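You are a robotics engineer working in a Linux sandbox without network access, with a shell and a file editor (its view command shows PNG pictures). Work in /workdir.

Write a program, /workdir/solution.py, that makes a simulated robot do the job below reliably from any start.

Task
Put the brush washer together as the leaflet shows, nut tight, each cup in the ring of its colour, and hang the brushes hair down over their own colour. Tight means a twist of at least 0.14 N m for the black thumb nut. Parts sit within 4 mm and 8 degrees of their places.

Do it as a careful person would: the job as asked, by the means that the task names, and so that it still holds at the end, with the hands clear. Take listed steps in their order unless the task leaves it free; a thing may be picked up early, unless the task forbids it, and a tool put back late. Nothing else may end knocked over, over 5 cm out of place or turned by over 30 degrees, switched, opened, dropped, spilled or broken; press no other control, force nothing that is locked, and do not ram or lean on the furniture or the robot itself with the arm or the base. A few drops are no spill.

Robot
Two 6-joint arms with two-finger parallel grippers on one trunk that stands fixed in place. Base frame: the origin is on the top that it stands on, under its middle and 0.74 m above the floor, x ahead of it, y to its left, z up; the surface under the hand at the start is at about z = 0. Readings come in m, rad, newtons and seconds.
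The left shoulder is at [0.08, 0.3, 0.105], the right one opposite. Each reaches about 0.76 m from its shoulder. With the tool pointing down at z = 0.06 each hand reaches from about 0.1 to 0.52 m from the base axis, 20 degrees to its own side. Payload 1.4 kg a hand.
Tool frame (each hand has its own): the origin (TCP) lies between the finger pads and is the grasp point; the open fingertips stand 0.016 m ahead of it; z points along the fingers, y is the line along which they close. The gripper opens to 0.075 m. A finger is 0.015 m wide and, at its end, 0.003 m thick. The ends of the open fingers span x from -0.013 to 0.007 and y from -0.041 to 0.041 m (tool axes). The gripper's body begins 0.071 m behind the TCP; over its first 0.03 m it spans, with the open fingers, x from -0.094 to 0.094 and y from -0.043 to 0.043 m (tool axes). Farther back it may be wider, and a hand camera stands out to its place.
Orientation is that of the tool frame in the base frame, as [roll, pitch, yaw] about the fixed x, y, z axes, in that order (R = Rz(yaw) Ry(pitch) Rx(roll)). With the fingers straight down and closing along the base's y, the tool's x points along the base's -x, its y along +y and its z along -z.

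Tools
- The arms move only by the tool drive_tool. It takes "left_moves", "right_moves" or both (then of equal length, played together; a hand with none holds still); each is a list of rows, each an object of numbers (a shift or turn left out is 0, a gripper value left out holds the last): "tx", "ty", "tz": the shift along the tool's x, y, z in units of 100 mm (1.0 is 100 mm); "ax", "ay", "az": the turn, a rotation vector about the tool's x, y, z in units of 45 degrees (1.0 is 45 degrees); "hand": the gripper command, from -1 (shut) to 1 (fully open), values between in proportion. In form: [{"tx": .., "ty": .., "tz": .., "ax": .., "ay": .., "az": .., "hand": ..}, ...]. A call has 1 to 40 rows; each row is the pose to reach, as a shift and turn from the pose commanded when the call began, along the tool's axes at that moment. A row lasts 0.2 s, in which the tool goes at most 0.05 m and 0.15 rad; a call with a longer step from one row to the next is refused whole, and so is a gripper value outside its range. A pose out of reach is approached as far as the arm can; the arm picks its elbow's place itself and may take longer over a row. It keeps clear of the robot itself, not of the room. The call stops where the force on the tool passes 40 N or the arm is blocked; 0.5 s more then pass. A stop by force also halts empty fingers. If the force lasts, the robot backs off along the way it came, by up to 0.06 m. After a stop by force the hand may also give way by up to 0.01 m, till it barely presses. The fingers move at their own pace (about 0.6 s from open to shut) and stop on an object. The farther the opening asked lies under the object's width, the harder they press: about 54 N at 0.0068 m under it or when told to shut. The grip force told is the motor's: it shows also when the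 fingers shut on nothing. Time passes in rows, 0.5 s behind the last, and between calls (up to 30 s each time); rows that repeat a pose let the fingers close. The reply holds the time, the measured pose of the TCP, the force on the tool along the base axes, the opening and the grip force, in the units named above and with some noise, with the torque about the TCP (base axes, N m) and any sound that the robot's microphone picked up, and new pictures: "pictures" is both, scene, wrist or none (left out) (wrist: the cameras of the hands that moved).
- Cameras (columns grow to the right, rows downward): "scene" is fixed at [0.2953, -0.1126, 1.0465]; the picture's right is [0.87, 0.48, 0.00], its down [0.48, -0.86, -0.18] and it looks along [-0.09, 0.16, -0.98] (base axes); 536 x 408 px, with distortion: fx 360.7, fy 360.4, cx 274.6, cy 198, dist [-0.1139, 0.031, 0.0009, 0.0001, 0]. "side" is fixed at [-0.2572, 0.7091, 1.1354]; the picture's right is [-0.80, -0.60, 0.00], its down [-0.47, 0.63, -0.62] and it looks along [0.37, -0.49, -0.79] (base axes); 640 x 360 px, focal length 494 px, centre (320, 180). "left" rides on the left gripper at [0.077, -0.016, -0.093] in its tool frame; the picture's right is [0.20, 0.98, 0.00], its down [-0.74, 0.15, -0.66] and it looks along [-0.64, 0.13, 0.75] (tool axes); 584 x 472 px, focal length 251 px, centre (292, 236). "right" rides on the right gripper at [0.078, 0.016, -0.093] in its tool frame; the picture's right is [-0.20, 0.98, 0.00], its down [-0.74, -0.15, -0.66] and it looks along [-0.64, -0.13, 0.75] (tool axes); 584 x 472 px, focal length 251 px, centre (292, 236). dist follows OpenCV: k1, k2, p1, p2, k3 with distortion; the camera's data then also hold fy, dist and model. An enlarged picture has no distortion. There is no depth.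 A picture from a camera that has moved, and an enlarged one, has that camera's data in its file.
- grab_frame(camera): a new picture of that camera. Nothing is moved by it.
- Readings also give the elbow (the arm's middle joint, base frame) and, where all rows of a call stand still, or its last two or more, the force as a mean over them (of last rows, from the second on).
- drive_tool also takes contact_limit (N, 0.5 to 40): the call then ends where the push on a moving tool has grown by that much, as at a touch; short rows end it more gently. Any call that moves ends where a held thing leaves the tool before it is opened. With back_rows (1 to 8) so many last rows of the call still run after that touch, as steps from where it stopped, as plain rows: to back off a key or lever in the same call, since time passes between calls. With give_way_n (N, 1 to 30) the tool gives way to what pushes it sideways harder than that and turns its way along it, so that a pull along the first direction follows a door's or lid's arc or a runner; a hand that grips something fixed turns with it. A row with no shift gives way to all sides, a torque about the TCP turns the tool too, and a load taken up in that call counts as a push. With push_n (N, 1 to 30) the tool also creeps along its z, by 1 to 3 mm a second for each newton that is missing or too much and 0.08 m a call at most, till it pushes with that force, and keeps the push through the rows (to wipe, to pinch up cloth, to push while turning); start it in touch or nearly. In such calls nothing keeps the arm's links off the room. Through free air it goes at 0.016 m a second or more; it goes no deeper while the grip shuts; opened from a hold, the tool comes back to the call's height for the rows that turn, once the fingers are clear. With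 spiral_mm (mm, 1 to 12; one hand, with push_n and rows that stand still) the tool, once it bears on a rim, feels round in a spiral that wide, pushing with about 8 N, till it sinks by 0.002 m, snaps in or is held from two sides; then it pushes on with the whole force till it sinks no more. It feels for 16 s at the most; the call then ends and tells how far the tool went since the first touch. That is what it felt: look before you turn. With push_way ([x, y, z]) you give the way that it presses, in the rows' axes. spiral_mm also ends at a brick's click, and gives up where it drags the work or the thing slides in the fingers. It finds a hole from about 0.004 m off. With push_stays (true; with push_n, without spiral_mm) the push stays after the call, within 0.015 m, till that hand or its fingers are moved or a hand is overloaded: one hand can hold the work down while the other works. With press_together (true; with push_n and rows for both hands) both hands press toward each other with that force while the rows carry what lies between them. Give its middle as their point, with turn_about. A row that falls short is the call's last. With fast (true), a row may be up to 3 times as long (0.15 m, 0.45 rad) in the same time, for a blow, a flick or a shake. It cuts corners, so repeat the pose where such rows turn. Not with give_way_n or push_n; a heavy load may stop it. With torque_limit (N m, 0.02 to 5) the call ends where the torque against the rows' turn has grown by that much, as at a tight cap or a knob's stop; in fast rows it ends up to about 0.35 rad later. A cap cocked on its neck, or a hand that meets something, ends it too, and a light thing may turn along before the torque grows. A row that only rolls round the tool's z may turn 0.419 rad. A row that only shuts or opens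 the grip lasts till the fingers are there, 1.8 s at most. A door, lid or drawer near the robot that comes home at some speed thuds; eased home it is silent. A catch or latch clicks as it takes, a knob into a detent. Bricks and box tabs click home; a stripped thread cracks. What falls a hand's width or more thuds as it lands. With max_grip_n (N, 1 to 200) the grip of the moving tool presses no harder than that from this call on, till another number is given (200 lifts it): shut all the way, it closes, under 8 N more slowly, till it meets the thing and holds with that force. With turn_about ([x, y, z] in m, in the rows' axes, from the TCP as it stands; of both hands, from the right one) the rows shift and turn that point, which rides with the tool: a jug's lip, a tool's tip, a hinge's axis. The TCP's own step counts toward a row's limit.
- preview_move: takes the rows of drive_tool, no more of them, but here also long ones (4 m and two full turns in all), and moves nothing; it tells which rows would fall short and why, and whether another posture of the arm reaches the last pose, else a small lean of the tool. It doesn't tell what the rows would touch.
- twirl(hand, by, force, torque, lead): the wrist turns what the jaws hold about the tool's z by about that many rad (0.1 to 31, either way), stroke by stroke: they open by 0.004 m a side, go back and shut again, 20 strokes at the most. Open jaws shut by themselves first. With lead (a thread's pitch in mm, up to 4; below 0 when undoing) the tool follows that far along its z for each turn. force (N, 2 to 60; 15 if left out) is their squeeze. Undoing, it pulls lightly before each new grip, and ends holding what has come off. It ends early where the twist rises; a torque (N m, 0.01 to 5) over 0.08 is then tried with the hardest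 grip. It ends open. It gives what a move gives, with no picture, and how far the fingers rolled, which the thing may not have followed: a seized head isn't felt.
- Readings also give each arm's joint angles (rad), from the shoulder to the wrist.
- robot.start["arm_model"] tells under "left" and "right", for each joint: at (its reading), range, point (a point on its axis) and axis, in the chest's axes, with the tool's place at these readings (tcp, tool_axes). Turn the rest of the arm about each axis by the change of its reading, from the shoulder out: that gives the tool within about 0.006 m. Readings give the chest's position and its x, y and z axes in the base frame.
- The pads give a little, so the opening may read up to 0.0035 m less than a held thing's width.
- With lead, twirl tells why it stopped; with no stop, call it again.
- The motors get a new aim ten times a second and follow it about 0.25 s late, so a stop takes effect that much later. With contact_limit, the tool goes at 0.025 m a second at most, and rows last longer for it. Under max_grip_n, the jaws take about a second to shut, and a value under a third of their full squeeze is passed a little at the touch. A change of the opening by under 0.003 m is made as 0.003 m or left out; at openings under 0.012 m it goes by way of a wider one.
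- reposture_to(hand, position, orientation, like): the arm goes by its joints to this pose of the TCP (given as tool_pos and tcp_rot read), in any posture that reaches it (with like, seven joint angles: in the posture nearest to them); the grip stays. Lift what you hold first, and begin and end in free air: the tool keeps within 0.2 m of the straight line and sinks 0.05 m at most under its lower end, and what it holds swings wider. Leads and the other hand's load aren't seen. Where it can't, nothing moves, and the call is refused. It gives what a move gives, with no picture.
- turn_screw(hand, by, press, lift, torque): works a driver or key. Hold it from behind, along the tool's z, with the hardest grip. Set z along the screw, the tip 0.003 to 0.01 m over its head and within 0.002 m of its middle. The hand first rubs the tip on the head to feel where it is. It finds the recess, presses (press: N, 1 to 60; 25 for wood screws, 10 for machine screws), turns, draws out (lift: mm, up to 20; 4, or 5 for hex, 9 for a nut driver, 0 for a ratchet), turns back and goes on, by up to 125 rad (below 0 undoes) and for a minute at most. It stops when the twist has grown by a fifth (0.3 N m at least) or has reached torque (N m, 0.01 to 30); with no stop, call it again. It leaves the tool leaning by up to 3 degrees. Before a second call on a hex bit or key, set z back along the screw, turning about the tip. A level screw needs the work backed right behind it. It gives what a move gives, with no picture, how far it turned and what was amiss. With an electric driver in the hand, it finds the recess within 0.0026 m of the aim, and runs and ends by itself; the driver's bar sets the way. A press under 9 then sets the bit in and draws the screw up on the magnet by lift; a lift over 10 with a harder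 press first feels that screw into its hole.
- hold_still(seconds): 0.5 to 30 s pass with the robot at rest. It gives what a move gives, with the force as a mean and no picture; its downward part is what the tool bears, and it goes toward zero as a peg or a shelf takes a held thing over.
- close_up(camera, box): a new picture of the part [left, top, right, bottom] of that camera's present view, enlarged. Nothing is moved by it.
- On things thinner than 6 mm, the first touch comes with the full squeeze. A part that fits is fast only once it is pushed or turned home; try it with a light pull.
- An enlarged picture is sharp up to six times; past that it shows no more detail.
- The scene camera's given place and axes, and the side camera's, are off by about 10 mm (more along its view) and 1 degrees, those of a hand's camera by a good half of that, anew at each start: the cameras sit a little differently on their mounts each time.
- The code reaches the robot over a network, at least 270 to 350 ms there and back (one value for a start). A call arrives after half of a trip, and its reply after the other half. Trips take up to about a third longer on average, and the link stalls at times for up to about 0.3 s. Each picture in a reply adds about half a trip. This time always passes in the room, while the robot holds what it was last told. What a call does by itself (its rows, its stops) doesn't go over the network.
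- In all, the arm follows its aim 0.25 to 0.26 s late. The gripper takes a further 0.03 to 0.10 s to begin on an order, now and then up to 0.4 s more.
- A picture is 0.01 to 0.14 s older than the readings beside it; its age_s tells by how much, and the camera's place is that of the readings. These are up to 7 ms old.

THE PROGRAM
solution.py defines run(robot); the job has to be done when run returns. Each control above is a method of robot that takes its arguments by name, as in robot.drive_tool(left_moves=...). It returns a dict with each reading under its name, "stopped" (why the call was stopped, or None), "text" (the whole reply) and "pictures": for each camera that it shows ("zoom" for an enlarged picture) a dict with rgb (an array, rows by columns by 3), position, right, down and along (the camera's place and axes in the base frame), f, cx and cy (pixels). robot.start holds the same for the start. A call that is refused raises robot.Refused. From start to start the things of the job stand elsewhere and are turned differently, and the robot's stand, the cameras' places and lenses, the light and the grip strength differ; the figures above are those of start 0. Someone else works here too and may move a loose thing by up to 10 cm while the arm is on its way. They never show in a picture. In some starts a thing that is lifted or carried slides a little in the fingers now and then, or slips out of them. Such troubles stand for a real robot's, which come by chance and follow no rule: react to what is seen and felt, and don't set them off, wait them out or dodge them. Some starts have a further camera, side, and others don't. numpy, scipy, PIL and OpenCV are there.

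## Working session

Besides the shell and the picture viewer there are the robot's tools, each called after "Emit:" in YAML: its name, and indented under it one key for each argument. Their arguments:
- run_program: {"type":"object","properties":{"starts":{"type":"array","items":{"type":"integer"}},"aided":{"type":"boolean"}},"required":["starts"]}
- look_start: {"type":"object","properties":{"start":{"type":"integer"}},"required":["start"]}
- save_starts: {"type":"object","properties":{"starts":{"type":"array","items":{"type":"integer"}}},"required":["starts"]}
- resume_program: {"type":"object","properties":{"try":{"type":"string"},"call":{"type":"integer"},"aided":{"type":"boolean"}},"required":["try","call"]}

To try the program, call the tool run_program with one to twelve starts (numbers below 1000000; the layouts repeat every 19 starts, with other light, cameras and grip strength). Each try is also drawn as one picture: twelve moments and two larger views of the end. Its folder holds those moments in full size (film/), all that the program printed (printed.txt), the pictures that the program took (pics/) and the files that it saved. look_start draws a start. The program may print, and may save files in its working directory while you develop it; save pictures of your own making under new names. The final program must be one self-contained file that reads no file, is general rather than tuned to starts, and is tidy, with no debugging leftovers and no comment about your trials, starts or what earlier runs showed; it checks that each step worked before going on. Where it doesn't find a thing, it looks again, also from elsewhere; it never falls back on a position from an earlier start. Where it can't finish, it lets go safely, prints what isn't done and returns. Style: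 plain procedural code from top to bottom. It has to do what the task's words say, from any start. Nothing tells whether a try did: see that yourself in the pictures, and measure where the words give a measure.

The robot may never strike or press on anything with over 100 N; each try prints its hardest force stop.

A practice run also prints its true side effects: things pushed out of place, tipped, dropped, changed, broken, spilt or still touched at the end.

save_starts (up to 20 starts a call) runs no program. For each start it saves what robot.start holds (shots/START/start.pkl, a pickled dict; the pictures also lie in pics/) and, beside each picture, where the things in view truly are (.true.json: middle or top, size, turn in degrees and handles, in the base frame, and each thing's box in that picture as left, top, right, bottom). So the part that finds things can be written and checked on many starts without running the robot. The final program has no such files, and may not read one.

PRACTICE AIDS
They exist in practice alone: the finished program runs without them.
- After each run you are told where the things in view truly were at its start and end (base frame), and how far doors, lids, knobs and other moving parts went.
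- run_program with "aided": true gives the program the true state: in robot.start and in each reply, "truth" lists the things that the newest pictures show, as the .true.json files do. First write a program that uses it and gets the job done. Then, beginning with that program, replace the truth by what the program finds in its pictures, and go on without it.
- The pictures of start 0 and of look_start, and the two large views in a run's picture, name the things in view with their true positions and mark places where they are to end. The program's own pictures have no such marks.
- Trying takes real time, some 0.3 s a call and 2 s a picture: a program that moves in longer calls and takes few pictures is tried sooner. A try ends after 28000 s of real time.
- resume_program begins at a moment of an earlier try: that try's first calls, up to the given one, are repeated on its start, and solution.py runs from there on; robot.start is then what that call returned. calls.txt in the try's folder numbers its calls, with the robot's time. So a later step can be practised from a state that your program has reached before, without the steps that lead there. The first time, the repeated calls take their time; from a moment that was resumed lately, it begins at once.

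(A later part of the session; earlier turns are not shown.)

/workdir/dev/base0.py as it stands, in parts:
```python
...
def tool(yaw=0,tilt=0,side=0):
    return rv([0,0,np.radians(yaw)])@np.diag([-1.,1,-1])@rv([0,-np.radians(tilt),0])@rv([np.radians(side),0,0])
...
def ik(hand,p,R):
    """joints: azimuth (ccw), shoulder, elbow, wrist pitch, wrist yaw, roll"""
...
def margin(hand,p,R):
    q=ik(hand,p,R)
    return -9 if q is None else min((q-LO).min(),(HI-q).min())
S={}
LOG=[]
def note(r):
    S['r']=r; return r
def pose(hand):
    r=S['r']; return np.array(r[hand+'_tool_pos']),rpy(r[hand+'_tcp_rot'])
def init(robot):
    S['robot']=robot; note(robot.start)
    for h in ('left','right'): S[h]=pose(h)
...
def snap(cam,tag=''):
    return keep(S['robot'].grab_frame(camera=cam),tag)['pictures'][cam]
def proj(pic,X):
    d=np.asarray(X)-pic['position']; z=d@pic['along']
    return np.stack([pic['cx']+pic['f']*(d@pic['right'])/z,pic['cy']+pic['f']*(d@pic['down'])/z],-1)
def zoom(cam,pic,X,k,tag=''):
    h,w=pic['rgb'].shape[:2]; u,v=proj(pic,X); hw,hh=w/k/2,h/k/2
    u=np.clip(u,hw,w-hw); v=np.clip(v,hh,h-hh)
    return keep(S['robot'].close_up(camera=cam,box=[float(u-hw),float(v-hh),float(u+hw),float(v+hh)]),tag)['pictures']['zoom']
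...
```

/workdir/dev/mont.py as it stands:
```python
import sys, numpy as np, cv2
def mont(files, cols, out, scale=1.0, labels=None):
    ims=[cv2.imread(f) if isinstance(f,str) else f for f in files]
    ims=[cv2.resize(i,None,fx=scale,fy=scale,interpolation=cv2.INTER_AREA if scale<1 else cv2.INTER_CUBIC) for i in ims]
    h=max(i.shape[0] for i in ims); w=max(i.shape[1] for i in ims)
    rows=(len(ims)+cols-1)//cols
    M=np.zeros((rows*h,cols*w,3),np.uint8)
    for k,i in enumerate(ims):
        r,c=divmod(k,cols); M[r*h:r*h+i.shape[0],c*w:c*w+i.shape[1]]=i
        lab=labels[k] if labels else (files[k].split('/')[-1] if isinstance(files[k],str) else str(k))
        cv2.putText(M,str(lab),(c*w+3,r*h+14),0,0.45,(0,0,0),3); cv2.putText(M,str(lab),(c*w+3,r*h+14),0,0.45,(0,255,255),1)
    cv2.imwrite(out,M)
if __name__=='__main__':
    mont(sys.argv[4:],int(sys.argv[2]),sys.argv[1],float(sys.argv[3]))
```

View /workdir/view/a.png

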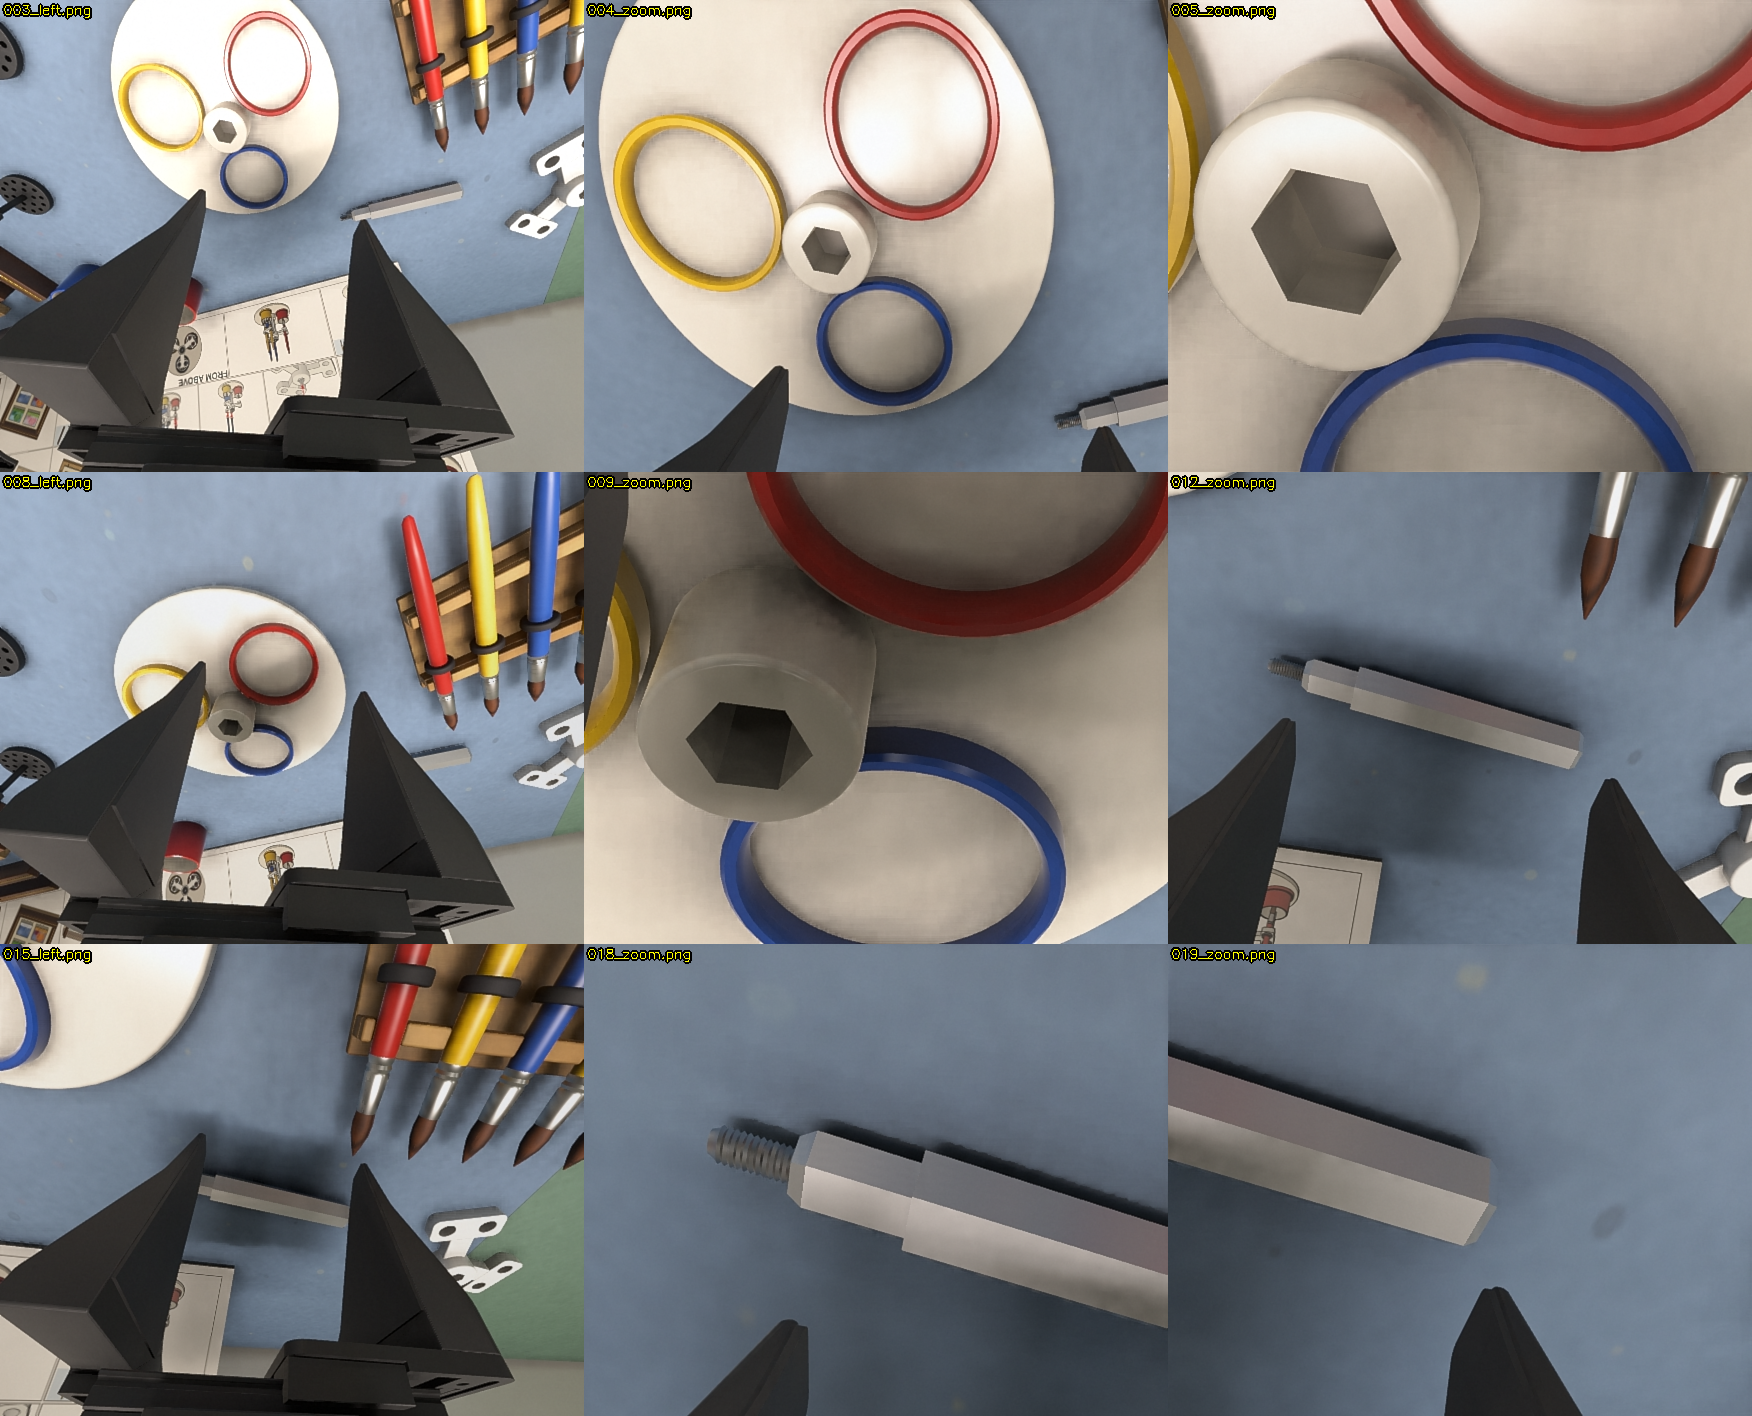

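View /workdir/view/b.png

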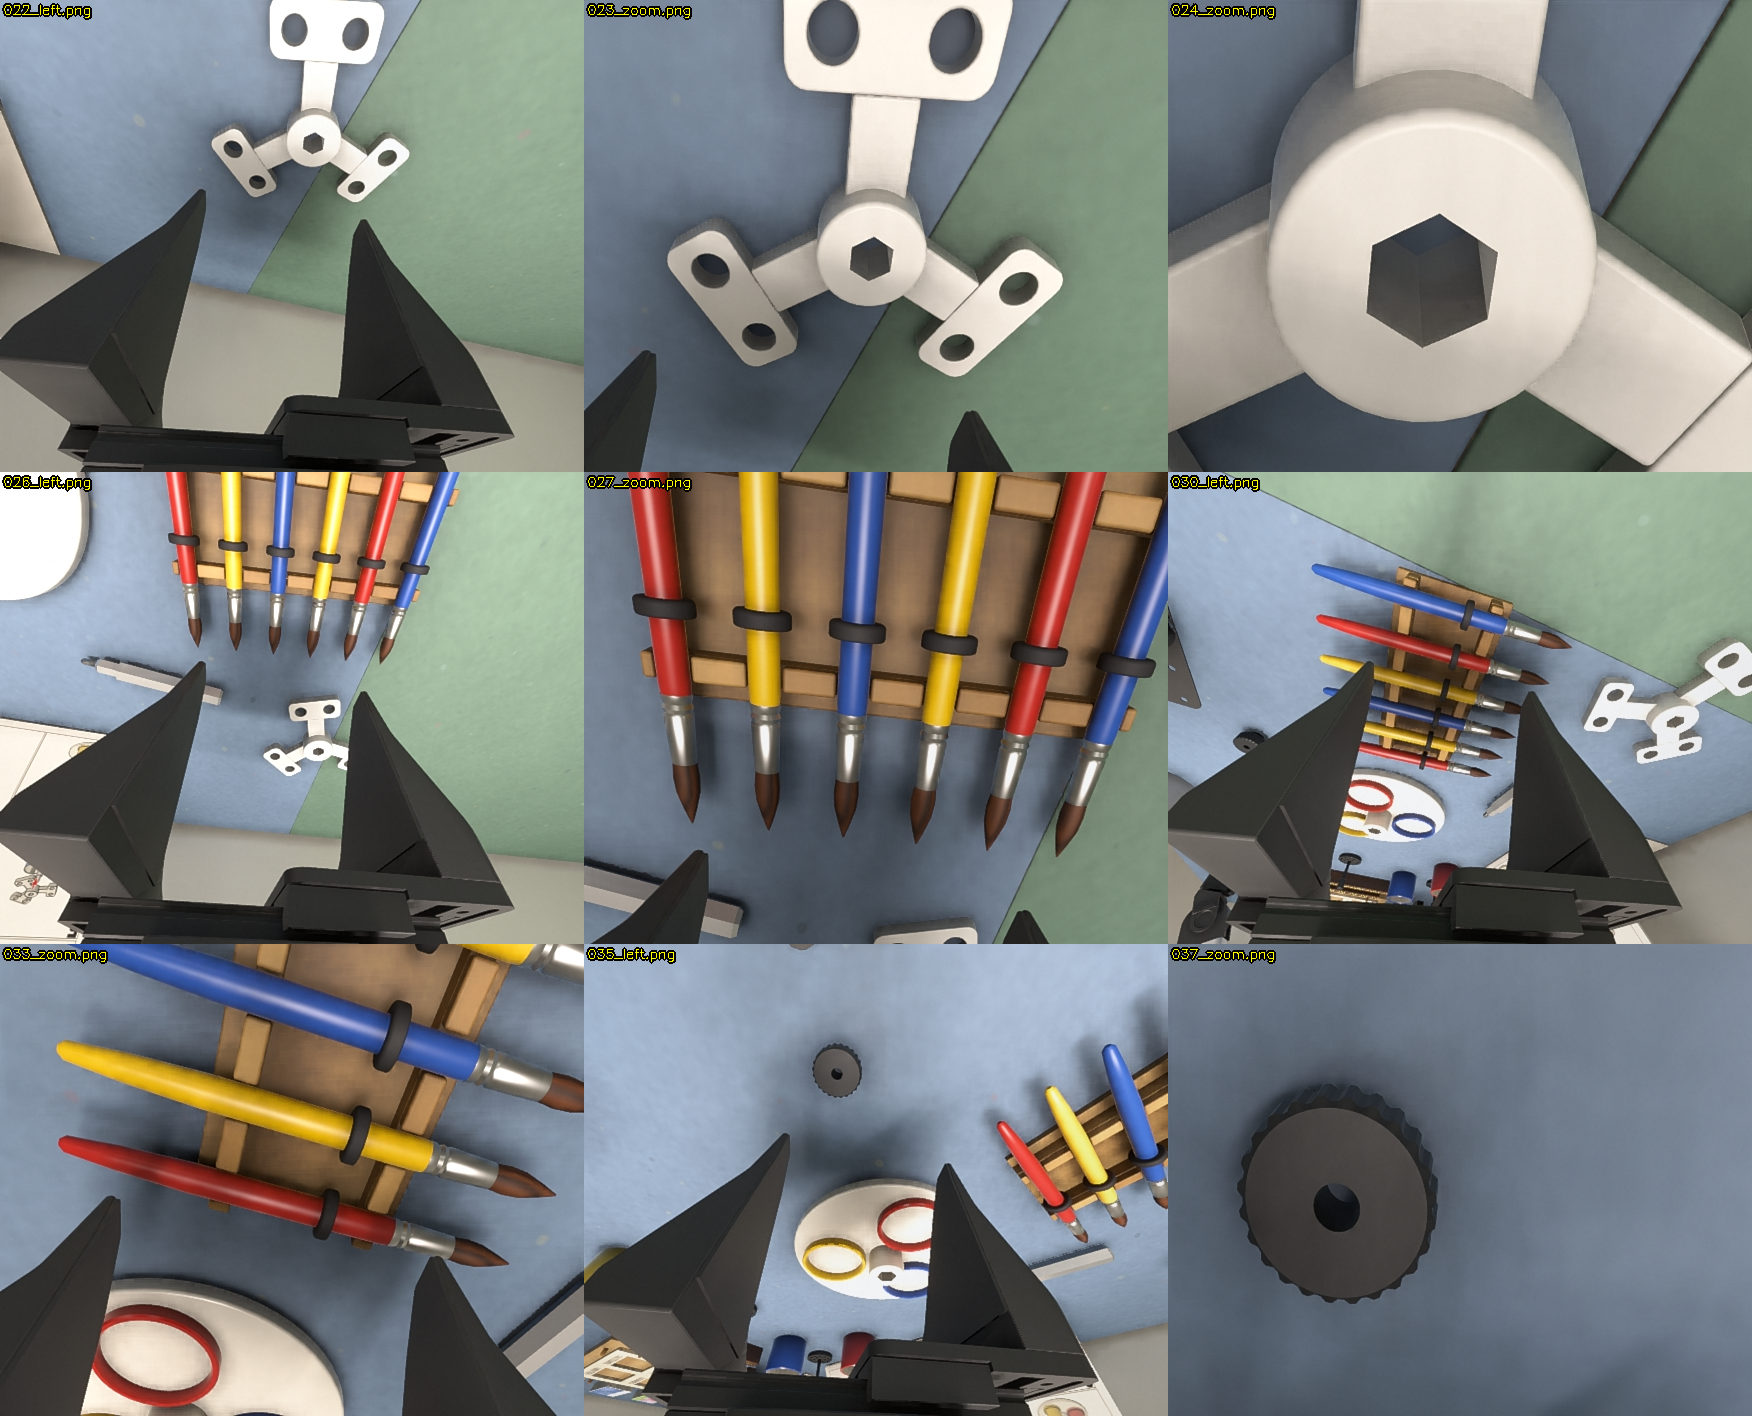

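View /workdir/view/c.png

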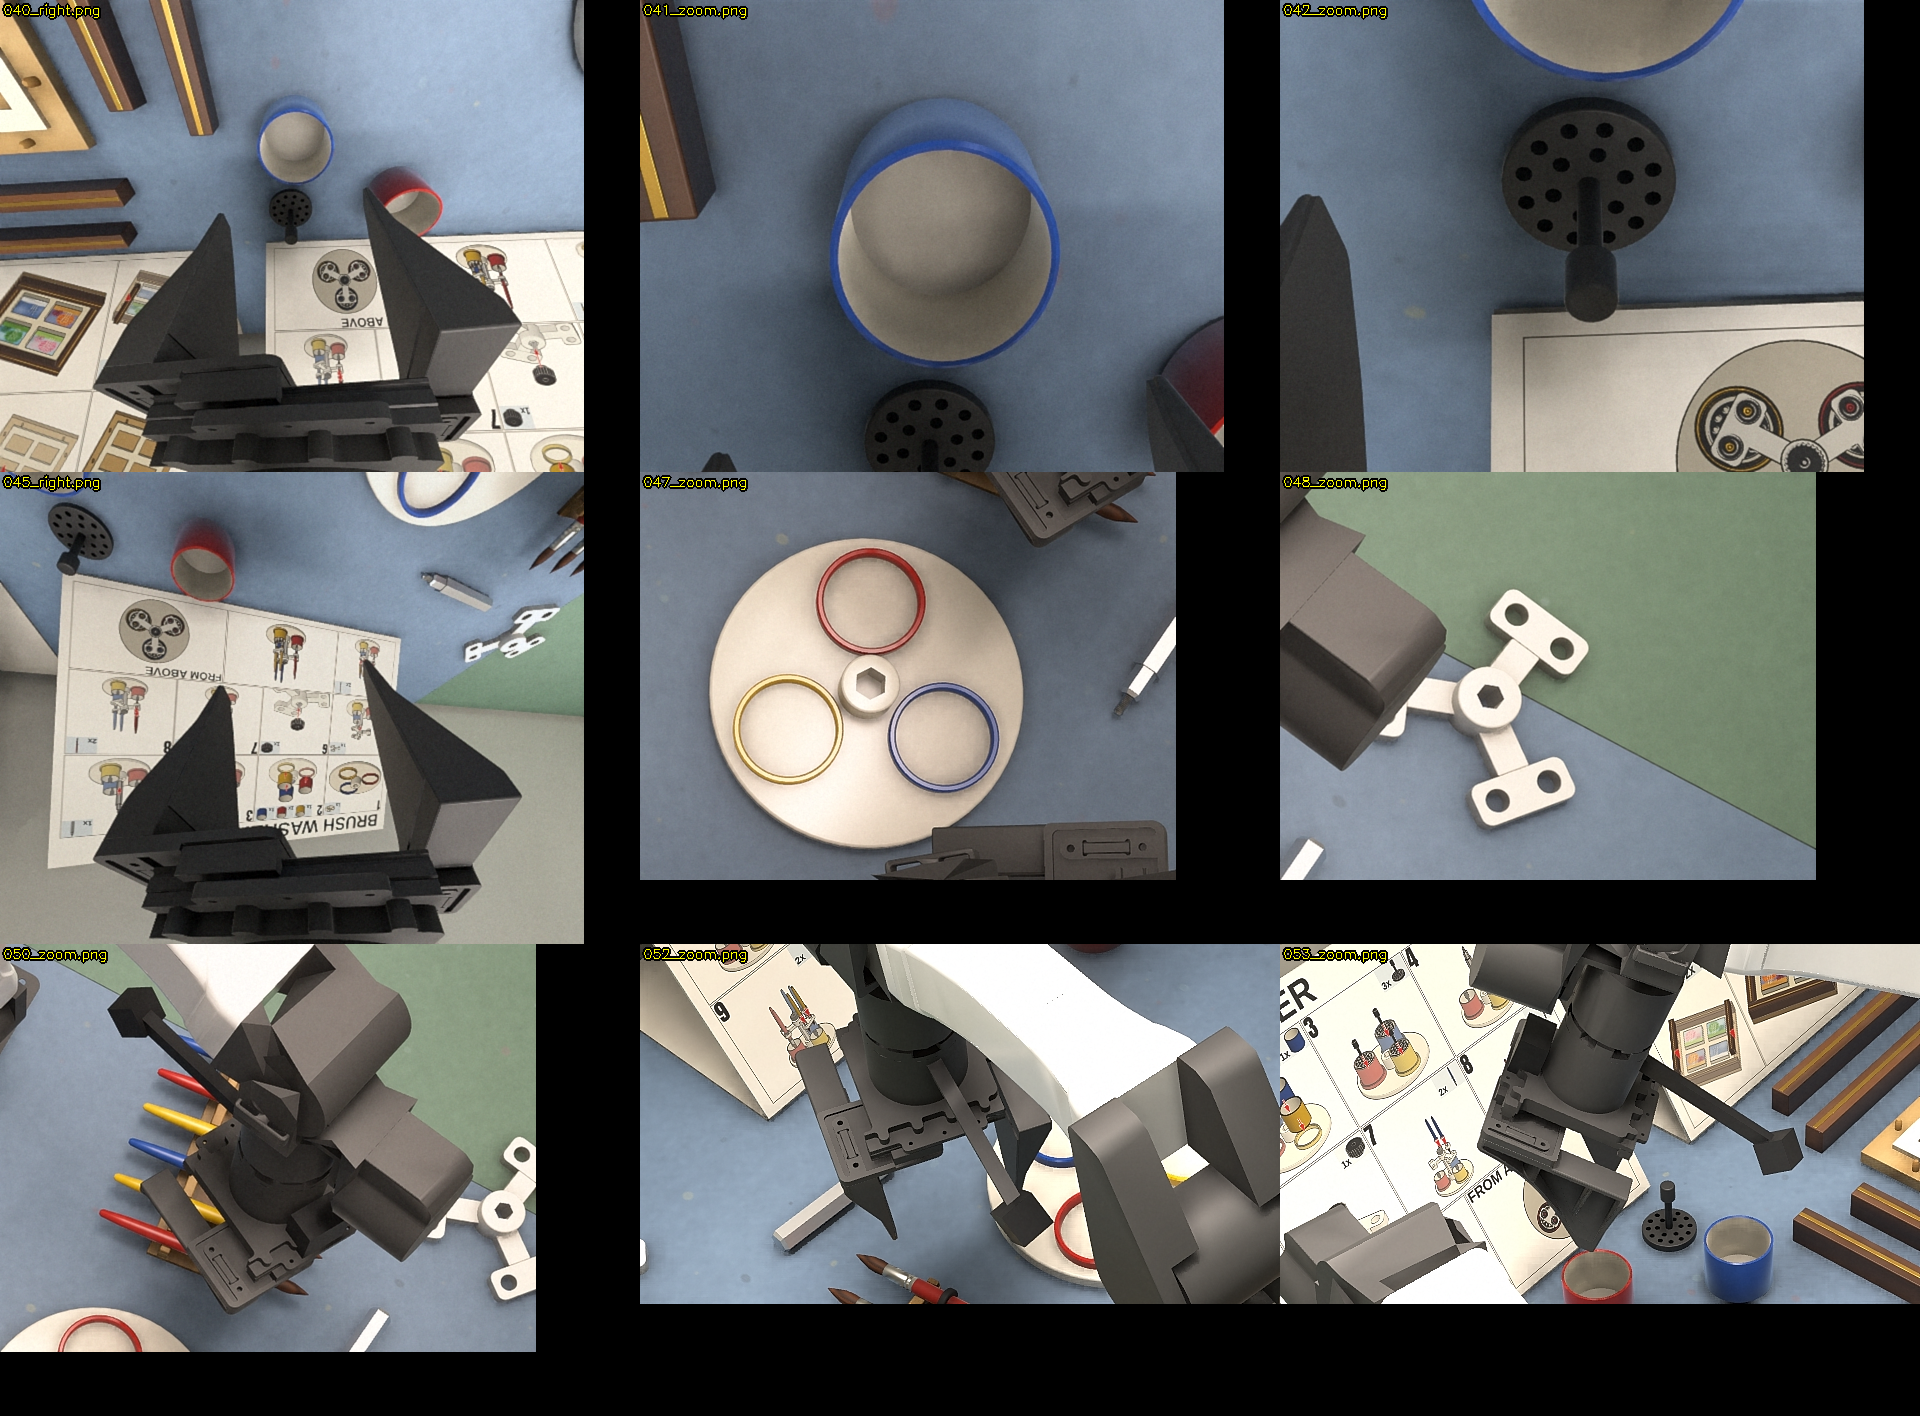

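```bash
cd /workdir
cat > dev/geo.py <<'E'
import numpy as np, cv2, json, glob
from scipy.spatial.transform import Rotation as Rot
from scipy.optimize import least_squares
np.set_printoptions(precision=4,suppress=True,linewidth=200)
def rv(v): return Rot.from_rotvec(v).as_matrix()
def logR(R): return Rot.from_matrix(R).as_rotvec()
def load(f):
    j=json.load(open(f.replace('.png','.json'))); rgb=cv2.imread(f)[:,:,::-1].copy()
    R=np.array([j['right'],j['down'],j['along']]).T; u,_,v=np.linalg.svd(R)
    return dict(p=np.array(j['position']),R=u@v,f=j['f'],c=np.array([j['cx'],j['cy']]),rgb=rgb,L=np.log(cv2.GaussianBlur(rgb.astype(np.float32),(0,0),0.8)+40),name=f)
def proj(v,X):
    d=(np.asarray(X)-v['p'])@v['R']; return v['c']+v['f']*d[...,:2]/d[...,2:]
def ray(v,u):
    d=np.r_[(np.asarray(u,float)-v['c'])/v['f'],1]; return v['R']@d
def onz(v,u,z):
    d=ray(v,u); return v['p']+d*(z-v['p'][2])/d[2]
CH=dict(red=[1,-1,0],yellow=[0,1,-1],blue=[-1,0,1],light=[.33,.33,.33],dark=[-.33,-.33,-.33],white=[1,0,0],warm=[1,0,-1],any=[0,0,0],nred=[0,-1,0],nyellow=[0,0,-1],nblue=[-1,0,0])
def edges(v,X,T,N,W,reach):
    u=proj(v,X); t=proj(v,X+1e-4*T)-u; t/=np.linalg.norm(t,axis=1)[:,None]+1e-12
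    n=np.c_[t[:,1],-t[:,0]]; n*=np.sign(np.sum(n*(proj(v,X+1e-4*N)-u),1))[:,None]
    s=np.arange(-reach-2,reach+2.01,0.5)
    G=u[:,None]+s[None,:,None]*n[:,None]-0.5
    P=sum(cv2.remap(v['L'],(G+k*t[:,None]).astype(np.float32),None,cv2.INTER_LINEAR,borderMode=cv2.BORDER_REPLICATE) for k in (-2,-1,0,1,2))/5
    D=P[:,:-4]-P[:,4:]; s=s[2:-2]
    r=np.einsum('nsc,nc->ns',D,W); a=~W.any(1); r[a]=np.linalg.norm(D[a],axis=2)/1.73
    k=np.argmax(r[:,1:-1],1)+1; i=np.arange(len(k)); y0,y1,y2=r[i,k-1],r[i,k],r[i,k+1]
    off=s[k]+0.25*(y0-y2)/np.minimum(y0-2*y1+y2,-1e-6)
    h,w=v['L'].shape[:2]
    ok=(y1>=y0)&(y1>=y2)&(y1>0.03)&(u[:,0]>4)&(u[:,1]>4)&(u[:,0]<w-4)&(u[:,1]<h-4)
    return u+off[:,None]*n,n,ok
def rim(eye,c,r,z0,z1,ch,inner=False,n=60,only=None,r0=None):
    a=np.arange(n)*2*np.pi/n; N=np.c_[np.cos(a),np.sin(a),0*a]; T=np.c_[-N[:,1],N[:,0],0*a]
    X=np.array([c[0],c[1],z1])+r*N; near=np.sum((eye-X)*N,1)>0
    low=near!=inner; X[low,2]=z0
    if r0 is not None: X[low]+=(r0-r)*N[low]
    m=np.ones(n,bool) if only is None else (near if only=='near' else ~near)
    return X,T,(-N if inner else N),np.tile(CH[ch],(n,1)).astype(float),m
def poly(P,ch,n=6,flip=False):
    P=np.asarray(P,float); Q=np.roll(P,-1,0); s=(np.arange(n)+1)/(n+1)
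    X=(P[:,None]+s[None,:,None]*(Q-P)[:,None]).reshape(-1,3); T=np.repeat((Q-P)/np.linalg.norm(Q-P,axis=1)[:,None],n,0)
    N=np.cross(T,[0,0,-1. if flip else 1.])
    return X,T,N,np.tile(CH[ch],(len(X),1)).astype(float),np.ones(len(X),bool)
def cat(L): return [np.concatenate(x) for x in zip(*L)]
def moved(v,x,c):
    R=rv(x[3:]); w=dict(v); w['R']=R@v['R']; w['p']=c+R@(v['p']-c)+x[:3]; return w
def coarse(v,M,span,step=2):
    X,T,N,W,m=M; X,T,N,W=X[m],T[m],N[m],W[m]
    u=proj(v,X); t=proj(v,X+1e-4*T)-u; t/=np.linalg.norm(t,axis=1)[:,None]+1e-12
    n=np.c_[t[:,1],-t[:,0]]; n*=np.sign(np.sum(n*(proj(v,X+1e-4*N)-u),1))[:,None]
    B=cv2.GaussianBlur(v['L'],(0,0),step*1.5); gy,gx=np.gradient(B,axis=(0,1)); h,w=B.shape[:2]
    g=np.arange(-span,span+1,step); O=np.stack(np.meshgrid(g,g),-1).reshape(-1,2); sc=np.zeros(len(O))
    for k in range(len(u)):
        q=np.round(u[k]+O).astype(int); ok=(q[:,0]>=0)&(q[:,0]<w)&(q[:,1]>=0)&(q[:,1]<h); q=q[ok]
        sc[ok]+=np.tanh(-(gx[q[:,1],q[:,0]]*n[k,0]+gy[q[:,1],q[:,0]]*n[k,1])@W[k]*step*10)
    o=O[sc.argmax()]; c=u.mean(0); a,b=ray(v,c+o),ray(v,c); a/=np.linalg.norm(a); b/=np.linalg.norm(b)
    w=dict(v); w['R']=rv(np.cross(a,b))@v['R']; return w
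def bundle(groups,model,g0,free,reaches=(20,12,8,5,3,3),verbose=True,centre=np.zeros(3),ps=0.02,rs=0.1):
    """groups: lists of views that share one pose error (views are in the object's frame)"""
    g=dict(g0); x=np.zeros((len(groups),6))
    for reach in reaches:
        obs=[]
        for i,G in enumerate(groups):
            for v in G:
                w=moved(v,x[i],centre); M=model(g,w['p']); m,n,ok=edges(w,*M[:4],reach); obs.append((i,v,w['p'],m,n,ok&M[4]))
        def res(z):
            gg=dict(g); gg.update(zip(free,z[:len(free)])); xx=z[len(free):].reshape(-1,6)
            return np.concatenate([np.sum((proj(moved(v,xx[i],centre),model(gg,eye)[0])-m)*n,1)[ok] for i,v,eye,m,n,ok in obs]+[(xx/[ps,ps,ps,rs,rs,rs]).ravel()*0.3,(z[:len(free)]-[g0[k] for k in free])/0.01*.3])
        s=least_squares(res,np.r_[[g[k] for k in free],x.ravel()],loss='cauchy',f_scale=max(0.6,reach/5),x_scale=1e-3,max_nfev=15)
        g.update(zip(free,s.x[:len(free)])); x=s.x[len(free):].reshape(-1,6)
    if verbose: print({k:round(1000*float(g[k]),2) for k in free},'med px',np.median(np.abs(s.fun)).round(2))
    return g,[[moved(v,x[i],centre) for v in G] for i,G in enumerate(groups)]
def draw(v,M,col=(0,255,0)):
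    im=v['rgb'][:,:,::-1].copy()
    for u in proj(v,M[0][M[4]]):
        if np.abs(u).max()<5000: cv2.circle(im,tuple(np.round((u-0.5)*8).astype(int).tolist()),8,col,-1,cv2.LINE_AA,3)
    return im
def into(v,p,R):
    w=dict(v); w['p']=R.T@(v['p']-p); w['R']=R.T@v['R']; return w
def hexa(af,z,rot=0):
    a=np.arange(6)*np.pi/3+rot; return np.c_[af/3**.5*np.cos(a),af/3**.5*np.sin(a),0*a+z]
def base(g,eye):
    L=[rim(eye,(0,0),g['R'],g['t'],g['t'],'white',n=90,only='far')]
    for k,ch in enumerate(('blue','red','yellow')):
        c=g['d']*np.array([np.cos(k*2*np.pi/3),np.sin(k*2*np.pi/3)])
        L+=[rim(eye,c,g['ro'],g['t'],g['h'],'n'+ch,r0=g['ro0']),rim(eye,c,g['ri'],g['t'],g['h'],'n'+ch,True,r0=g['ri0'])]
    L.append(poly(hexa(g['af'],g['hub'],g['hrot']),'dark'))
    return cat(L)
GB=dict(R=.092,t=.008,h=.016,d=.053,ro=.032,ri=.028,ro0=.032,ri0=.028,af=.017,hub=.036,hrot=0.)
E
cat > dev/g1.py <<'E'
from geo import *; from mont import mont
P='../runs/003_start0/pics/'
p0=np.array([.306,.1,0]); R0=rv([0,0,np.radians(-3)])
G=[['003_left','004_zoom','005_zoom'],['008_left','009_zoom'],['035_left'],['047_zoom']]
G=[[into(load(P+f+'.png'),p0,R0) for f in g] for g in G]
G0=[g[0] for g in G]
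H=[]
for g in G:
    w=coarse(g[0],base(GB,g[0]['p']),60); H.append([dict(v,R=w['R']) for v in g])
g,H1=bundle([h[:1] for h in H],base,GB,['d','ro','ri','ro0','ri0'],reaches=(8,6,4,3))
H=[[dict(v,R=b[0]['R'],p=b[0]['p']) for v in a] for a,b in zip(H,H1)]
g,H=bundle(H,base,g,['d','ro','ri','ro0','ri0','t','h','af','hrot'],reaches=(12,8,6,4,3,3))
for a,b in zip(G0,H): print((b[0]['p']-a['p'])*1000,np.degrees(logR(b[0]['R']@a['R'].T)))
mont([draw(v,base(g,v['p'])) for h in H for v in h][1:],3,'../view/a.png')
E
cd dev; time python3 g1.py
```

```text
{'d': 52.23, 'ro': 31.5, 'ri': 30.28, 'ro0': 31.33, 'ri0': 28.43} med px 0.38
{'d': 52.26, 'ro': 32.24, 'ri': 28.06, 'ro0': 31.92, 'ri0': 28.12, 't': 11.68, 'h': 17.97, 'af': 16.49, 'hrot': -1.08} med px 0.3
[13.0524  5.3637 -4.7578] [2.1449 2.2047 1.6293]
[12.7287  5.8008 -5.5286] [2.3834 2.147  1.6746]
[12.682   5.2446 -4.3822] [2.6898 1.8703 1.6958]
[11.2697  3.408  -2.4789] [ 0.7986 -0.4162  1.0002]
real	0m11.857s
user	0m19.888s
sys	0m0.176s
```

View /workdir/view/a.png

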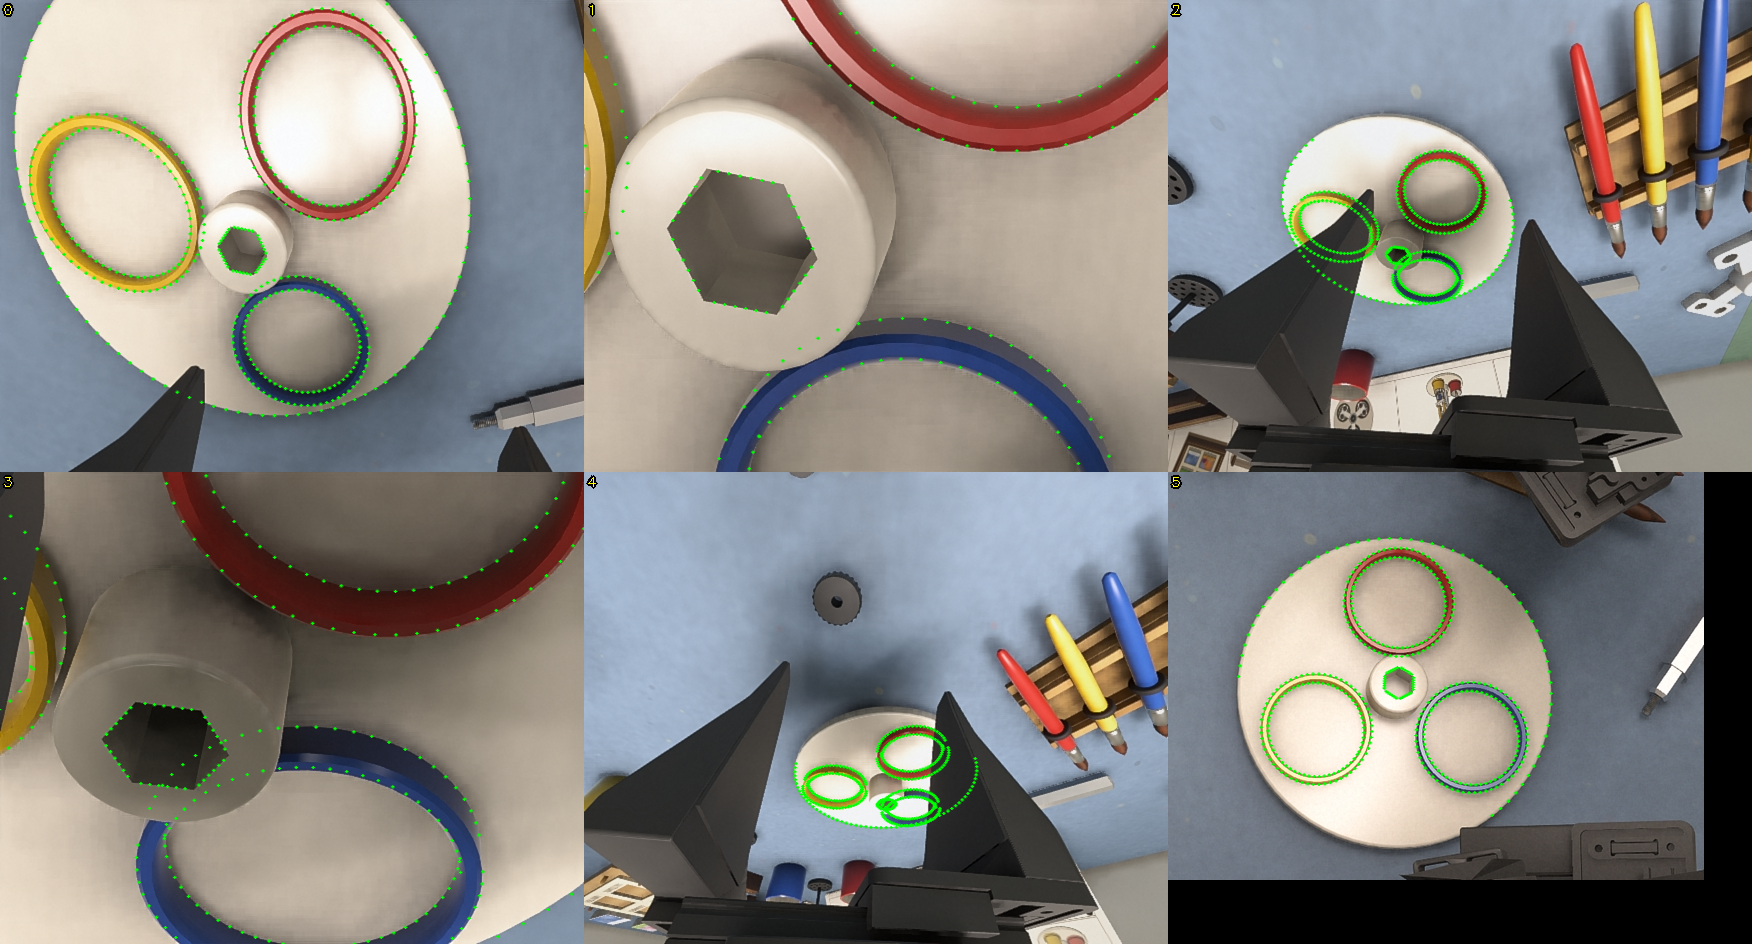

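```bash
cd /workdir; cat >> dev/base0.py <<'E'
def fk(hand,q):
    az,sh,el,wp,yw,ro=q; fore=el+sh-np.pi/2; pit=fore+wp
    Z=rv([0,0,az]); Y=lambda a: rv([0,a,0])
    W=np.array([0.02,0,0])+Y(sh)@[0,0,0.264]+Y(fore)@[0.245,0,0.06]+Y(pit)@[0.074,0,0]
    R=Z@Y(pit)@rv([0,0,yw])@np.array([[0,0,1.],[0,1,0],[-1,0,0]])@rv([0,0,ro])
    return Z@W+[0.06,0.3 if hand=='left' else -0.3,0.105]+0.1663*R[:,2]+0.044*R[:,0],R
def joints(hand,r=None):
    a=np.array((r or S['r'])[hand+'_joint angles'])[[0,1,3,4,5,6]]; s=-1 if hand=='left' else 1
    return np.array([s*a[0],a[1],a[2],a[3],-s*(a[4]-np.pi/2),s*a[5]])
def row_of(hand,p,R,grip=None):
    p0,R0=S[hand]
    row=dict(zip(('tx','ty','tz','ax','ay','az'),map(float,np.r_[R0.T@(p-p0)/0.1,logR(R0.T@R)/(np.pi/4)])))
    if grip is not None: row['hand']=float(grip/0.0375-1)
    return row
def play(hand,Q,grip=None,**kw):
    P=[fk(hand,q) for q in Q]
    r=note(S['robot'].drive_tool(**{hand+'_moves':[row_of(hand,*x,grip) for x in P]},**kw))
    S[hand]=P[-1]
    LOG.append(('play',hand,np.array(Q),{k:v for k,v in r.items() if k not in('pictures',)}))
    return r
def jgo(hand,p,R,grip=None,**kw):
    q0=ik(hand,*S[hand]); q1=ik(hand,np.array(p),R)
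    if q1 is None or margin(hand,np.array(p),R)<0: print('UNREACHABLE',hand,p,q1); return
    for n in range(1,41):
        Q=[q0+(q1-q0)*k/n for k in range(n+1)]; P=[fk(hand,q) for q in Q]
        if all(np.linalg.norm(a[0]-b[0])<0.04 and np.linalg.norm(logR(a[1].T@b[1]))<0.13 for a,b in zip(P,P[1:])): break
    r=play(hand,Q[1:],grip,**kw)
    pm,Rm=pose(hand)
    print(f"{r['clock']:.1f} {hand} cmd",np.array(p),'err mm',(1000*(pm-p)).round(1),'q err mrad',(1000*(joints(hand)-q1)).round(0),'dq',np.sign(q1-q0),r['stopped'])
    return r
def sync(hand,p,R):
    r=note(S['robot'].reposture_to(hand=hand,position=list(map(float,p)),orientation=list(map(float,Rot.from_matrix(R).as_euler('xyz')))))
    S[hand]=(np.array(p,float),R); print('sync',hand,r['clock'],1000*(pose(hand)[0]-p),r['stopped'])
E
cat > dev/e2.py <<'E'
def run(robot):
    init(robot); A=np.array
    for h in ('left','right'):
        print(h,joints(h),ik(h,*pose(h)),fk(h,joints(h))[0]-pose(h)[0])
    sync('left',[.36,.25,.16],tool(0,10)); sync('right',[.36,-.25,.16],tool(0,10))
    # friction: single joint steps
    for h in ('left','right'):
        q=ik(h,*S[h]); 
        for amp in (0.05,-0.05):
            play(h,[q+amp]); play(h,[q]); print(h,'from',amp,(1000*(joints(h)-q)).round(0),(1000*(ik(h,*pose(h))-q)).round(1))
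        for k in range(1,9):
            play(h,[q-0.004*k]); print(h,'creep',-4*k,(1000*(joints(h)-q)).round(0),(1000*(ik(h,*pose(h))-q)).round(1))
        for amp in (0.03,-0.03):
            play(h,[q+amp*(-0.8)**k for k in range(12)]+[q]); print(h,'dither',amp,(1000*(joints(h)-q)).round(0))
            play(h,[q+amp*(-0.7)**(k//2) for k in range(14)]+[q]); print(h,'dither2',amp,(1000*(joints(h)-q)).round(0))
        note(robot.hold_still(seconds=5)); print(h,'hold',(1000*(joints(h)-q)).round(0))
    def look(h,p,R,X,*ks):
        if jgo(h,p,R) is None: return
        pic=snap(h); c=np.array([-.010,.002,0]) if h=='left' else 0
        for k in ks: zoom(h,pic,A(X)+c,k)
    # hanger, post, brushes from oblique sides
    look('left',[.49,.39,.05],tool(10,25),[.497,.4,.01],2)
    look('left',[.49,.40,.11],tool(-70,0),[.497,.4,.01],2)
    look('left',[.44,.20,.08],tool(-80,0),[.447,.224,.01],2)
    look('left',[.29,.32,.12],tool(-80,0),[.30,.33,.02],1.7)
    look('left',[.31,.27,.12],tool(80,0),[.30,.27,.02],1.7)
    look('left',[.30,.23,.07],tool(80,20),[.31,.255,.02],1.5)
    look('left',[.20,.20,.12],tool(-50,10),[.144,.182,.008])
    look('left',[.13,.19,.04],tool(-90,20),[.144,.182,.008],5)
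    jgo('left',[.2,.2,.14],tool(-50,10))
    look('right',[.27,-.14,.11],tool(20,0),[.289,-.131,.03],3)
    look('right',[.25,-.14,.085],tool(20,25),[.289,-.131,.03],3)
    look('right',[.36,-.19,.10],tool(20,25),[.41,-.17,.03],3)
    # the left gripper seen from the right hand
    jgo('right',[.30,-.10,.22],tool(70,55))
    for g,p,R in ((0.075,[.33,.14,.15],tool(-20,0)),(0.075,[.33,.14,.15],tool(70,0)),(0.0,[.33,.14,.15],tool(-110,0)),(0.011,[.33,.14,.15],tool(-20,0)),(0.011,[.33,.14,.15],tool(70,0))):
        jgo('left',p,R,g); note(robot.hold_still(seconds=0.5)); pic=snap('right'); zoom('right',pic,A(p)+[0,0,.06],1.8); 
    for g in (0.0,0.011,0.02,0.03,0.054,0.075):
        jgo('left',[.33,.14,.15],tool(-20,0),g); note(robot.hold_still(seconds=0.5)); pic=snap('left'); print(S['r']['left_width'])
    pickle.dump(LOG,open('log.pkl','wb'))
E
cat dev/base0.py dev/e2.py > solution.py; python3 - <<'E'
exec(open('/workdir/dev/base0.py').read())
for h,p,R in [('left',[.49,.39,.05],tool(10,25)),('left',[.49,.40,.11],tool(-70,0)),('left',[.44,.20,.08],tool(-80,0)),('left',[.31,.27,.12],tool(80,0)),('left',[.30,.23,.07],tool(80,20)),('left',[.13,.19,.04],tool(-90,20)),('right',[.30,-.10,.22],tool(70,55)),('left',[.33,.14,.15],tool(70,0)),('left',[.33,.14,.15],tool(-110,0))]:
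    q=ik(h,np.array(p),R); pp,RR=fk(h,q); print(q,margin(h,np.array(p),R),np.abs(pp-p).max(),np.abs(RR-R).max())
E
```

```text
[ 0.2087  0.4386  1.6029  0.664  -0.0144  0.031 ] 0.8719869308661645 5.551115123125783e-17 2.220446049250313e-16
[0.131  0.7641 0.8283 1.5492 0.     1.3528] -0.013177648226747163 5.551115123125783e-17 2.2014102923498592e-16
[-0.3542  0.5642  1.2776  1.2998  0.      1.0421] 0.23624212510610287 6.938893903907228e-17 3.3306690738754696e-16
[ 0.0517 -0.0535  1.8975  1.2976  0.     -1.3446] 0.23837411004717723 8.326672684688674e-17 2.2174793634336283e-16
[-0.3451 -0.0369  2.0622  1.178   0.3438 -1.752 ] 0.3069666179430981 5.551115123125783e-17 2.220446049250313e-16
[-0.9331 -0.7226  2.6156  0.964  -0.2051  0.6082] 0.43837565197701256 7.632783294297951e-17 1.1102230246251565e-16
[ 0.4424 -0.3718  1.9736  0.7465  0.6135 -0.5156] 0.7895011949570989 2.7755575615628914e-17 2.7755575615628914e-16
[-0.3944  0.1431  1.5725  1.4259  0.     -1.6162] 0.11008188486066417 1.1102230246251565e-16 2.2181605184160603e-16
[-0.6685  0.2063  1.4979  1.4375  0.      1.2514] 0.09854314555280119 5.551115123125783e-17 2.220446049250313e-16
```

Emit:
run_program:
  starts: [0]

```text
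start 0: the program crashed; ended at 3 s after 3 calls; force stops 0; side effects: none; picture: runs/004_start0/film.png
truly, at the start (base frame, m): brush washer base middle [0.306, 0.1, 0.018], turned -93.0 degrees; blue rinsing cup middle [0.41, -0.17, 0.023], turned 78.0 degrees; rinsing grid middle [0.192, -0.039, 0.027], turned -84.0 degrees; blue ringed brush middle [0.305, 0.317, 0.022], turned -83.0 degrees; blue ringed brush middle [0.293, 0.409, 0.022], turned -83.0 degrees; red rinsing cup middle [0.474, -0.075, 0.023], turned -148.0 degrees; rinsing grid middle [0.289, -0.131, 0.027], turned 5.0 degrees; red ringed brush middle [0.312, 0.255, 0.022], turned -83.0 degrees; red ringed brush middle [0.297, 0.378, 0.022], turned -83.0 degrees; yellow rinsing cup middle [0.153, -0.136, 0.023], turned 59.0 degrees; rinsing grid middle [0.487, -0.177, 0.027], turned 164.0 degrees; yellow ringed brush middle [0.308, 0.286, 0.022], turned -83.0 degrees; yellow ringed brush middle [0.301, 0.348, 0.022], turned -83.0 degrees; hexagonal post middle [0.447, 0.224, 0.008], turned 84.0 degrees; three-armed hanger middle [0.501, 0.397, 0.01], turned -130.0 degrees; black thumb nut middle [0.144, 0.182, 0.008], turned -5.0 degrees
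truly, at the end (base frame, m): brush washer base middle [0.306, 0.1, 0.018], turned -93.0 degrees; blue rinsing cup middle [0.41, -0.17, 0.023], turned 78.0 degrees; rinsing grid middle [0.192, -0.039, 0.027], turned -84.0 degrees; blue ringed brush middle [0.305, 0.317, 0.022], turned -83.0 degrees; blue ringed brush middle [0.293, 0.409, 0.022], turned -83.0 degrees; red rinsing cup middle [0.474, -0.075, 0.023], turned -148.0 degrees; rinsing grid middle [0.289, -0.131, 0.027], turned 5.0 degrees; red ringed brush middle [0.312, 0.255, 0.022], turned -83.0 degrees; red ringed brush middle [0.297, 0.378, 0.022], turned -83.0 degrees; yellow rinsing cup middle [0.153, -0.136, 0.023], turned 59.0 degrees; rinsing grid middle [0.487, -0.177, 0.027], turned 164.0 degrees; yellow ringed brush middle [0.308, 0.286, 0.022], turned -83.0 degrees; yellow ringed brush middle [0.301, 0.348, 0.022], turned -83.0 degrees; hexagonal post middle [0.447, 0.224, 0.008], turned 84.0 degrees; three-armed hanger middle [0.501, 0.397, 0.01], turned -130.0 degrees; black thumb nut middle [0.144, 0.182, 0.008], turned -5.0 degrees
left [-0.007   0.442   1.326   1.384  -0.0048 -0.009 ] [-0.0078  0.4402  1.3287  1.3827 -0.0057 -0.0094] [0.0003 0.0004 0.    ]
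right [0.009  0.456  1.286  1.428  0.0048 0.009 ] [0.0088 0.4566 1.284  1.4289 0.0058 0.0082] [-0.0002 -0.0001 -0.0002]
sync left 1.1 [ 0.6 -0.2  2. ] None
sync right 2.4 [0.9 0.6 1.1] None
Traceback (most recent call last):
  File "solution.py", line 108, in run
    play(h,[q+amp]); play(h,[q]); print(h,'from',amp,(1000*(joints(h)-q)).round(0),(1000*(ik(h,*pose(h))-q)).round(1))
    ~~~~^^^^^^^^^^^
  File "solution.py", line 82, in play
    r=note(S['robot'].drive_tool(**{hand+'_moves':[row_of(hand,*x,grip) for x in P]},**kw))
           ~~~~~~~~~~~~~~~~~~~~~^^^^^^^^^^^^^^^^^^^^^^^^^^^^^^^^^^^^^^^^^^^^^^^^^^^^^^^^^^
Refused: row 1 steps farther than a row can; nothing moved
```

```bash
cd /workdir; sed -i 's/for amp in (0.05,-0.05)/for amp in (0.035,-0.035)/; s/for amp in (0.03,-0.03)/for amp in (0.02,-0.02)/; s/\[.49,.40,.11\],tool(-70,0)/[.47,.42,.085],tool(-70,0)/; s/for amp in (0.02,-0.02):/for amp in (0.02,-0.02):\n            play(h,[q])/' dev/e2.py; cat dev/base0.py dev/e2.py > solution.py
```

```text
(no output)
```

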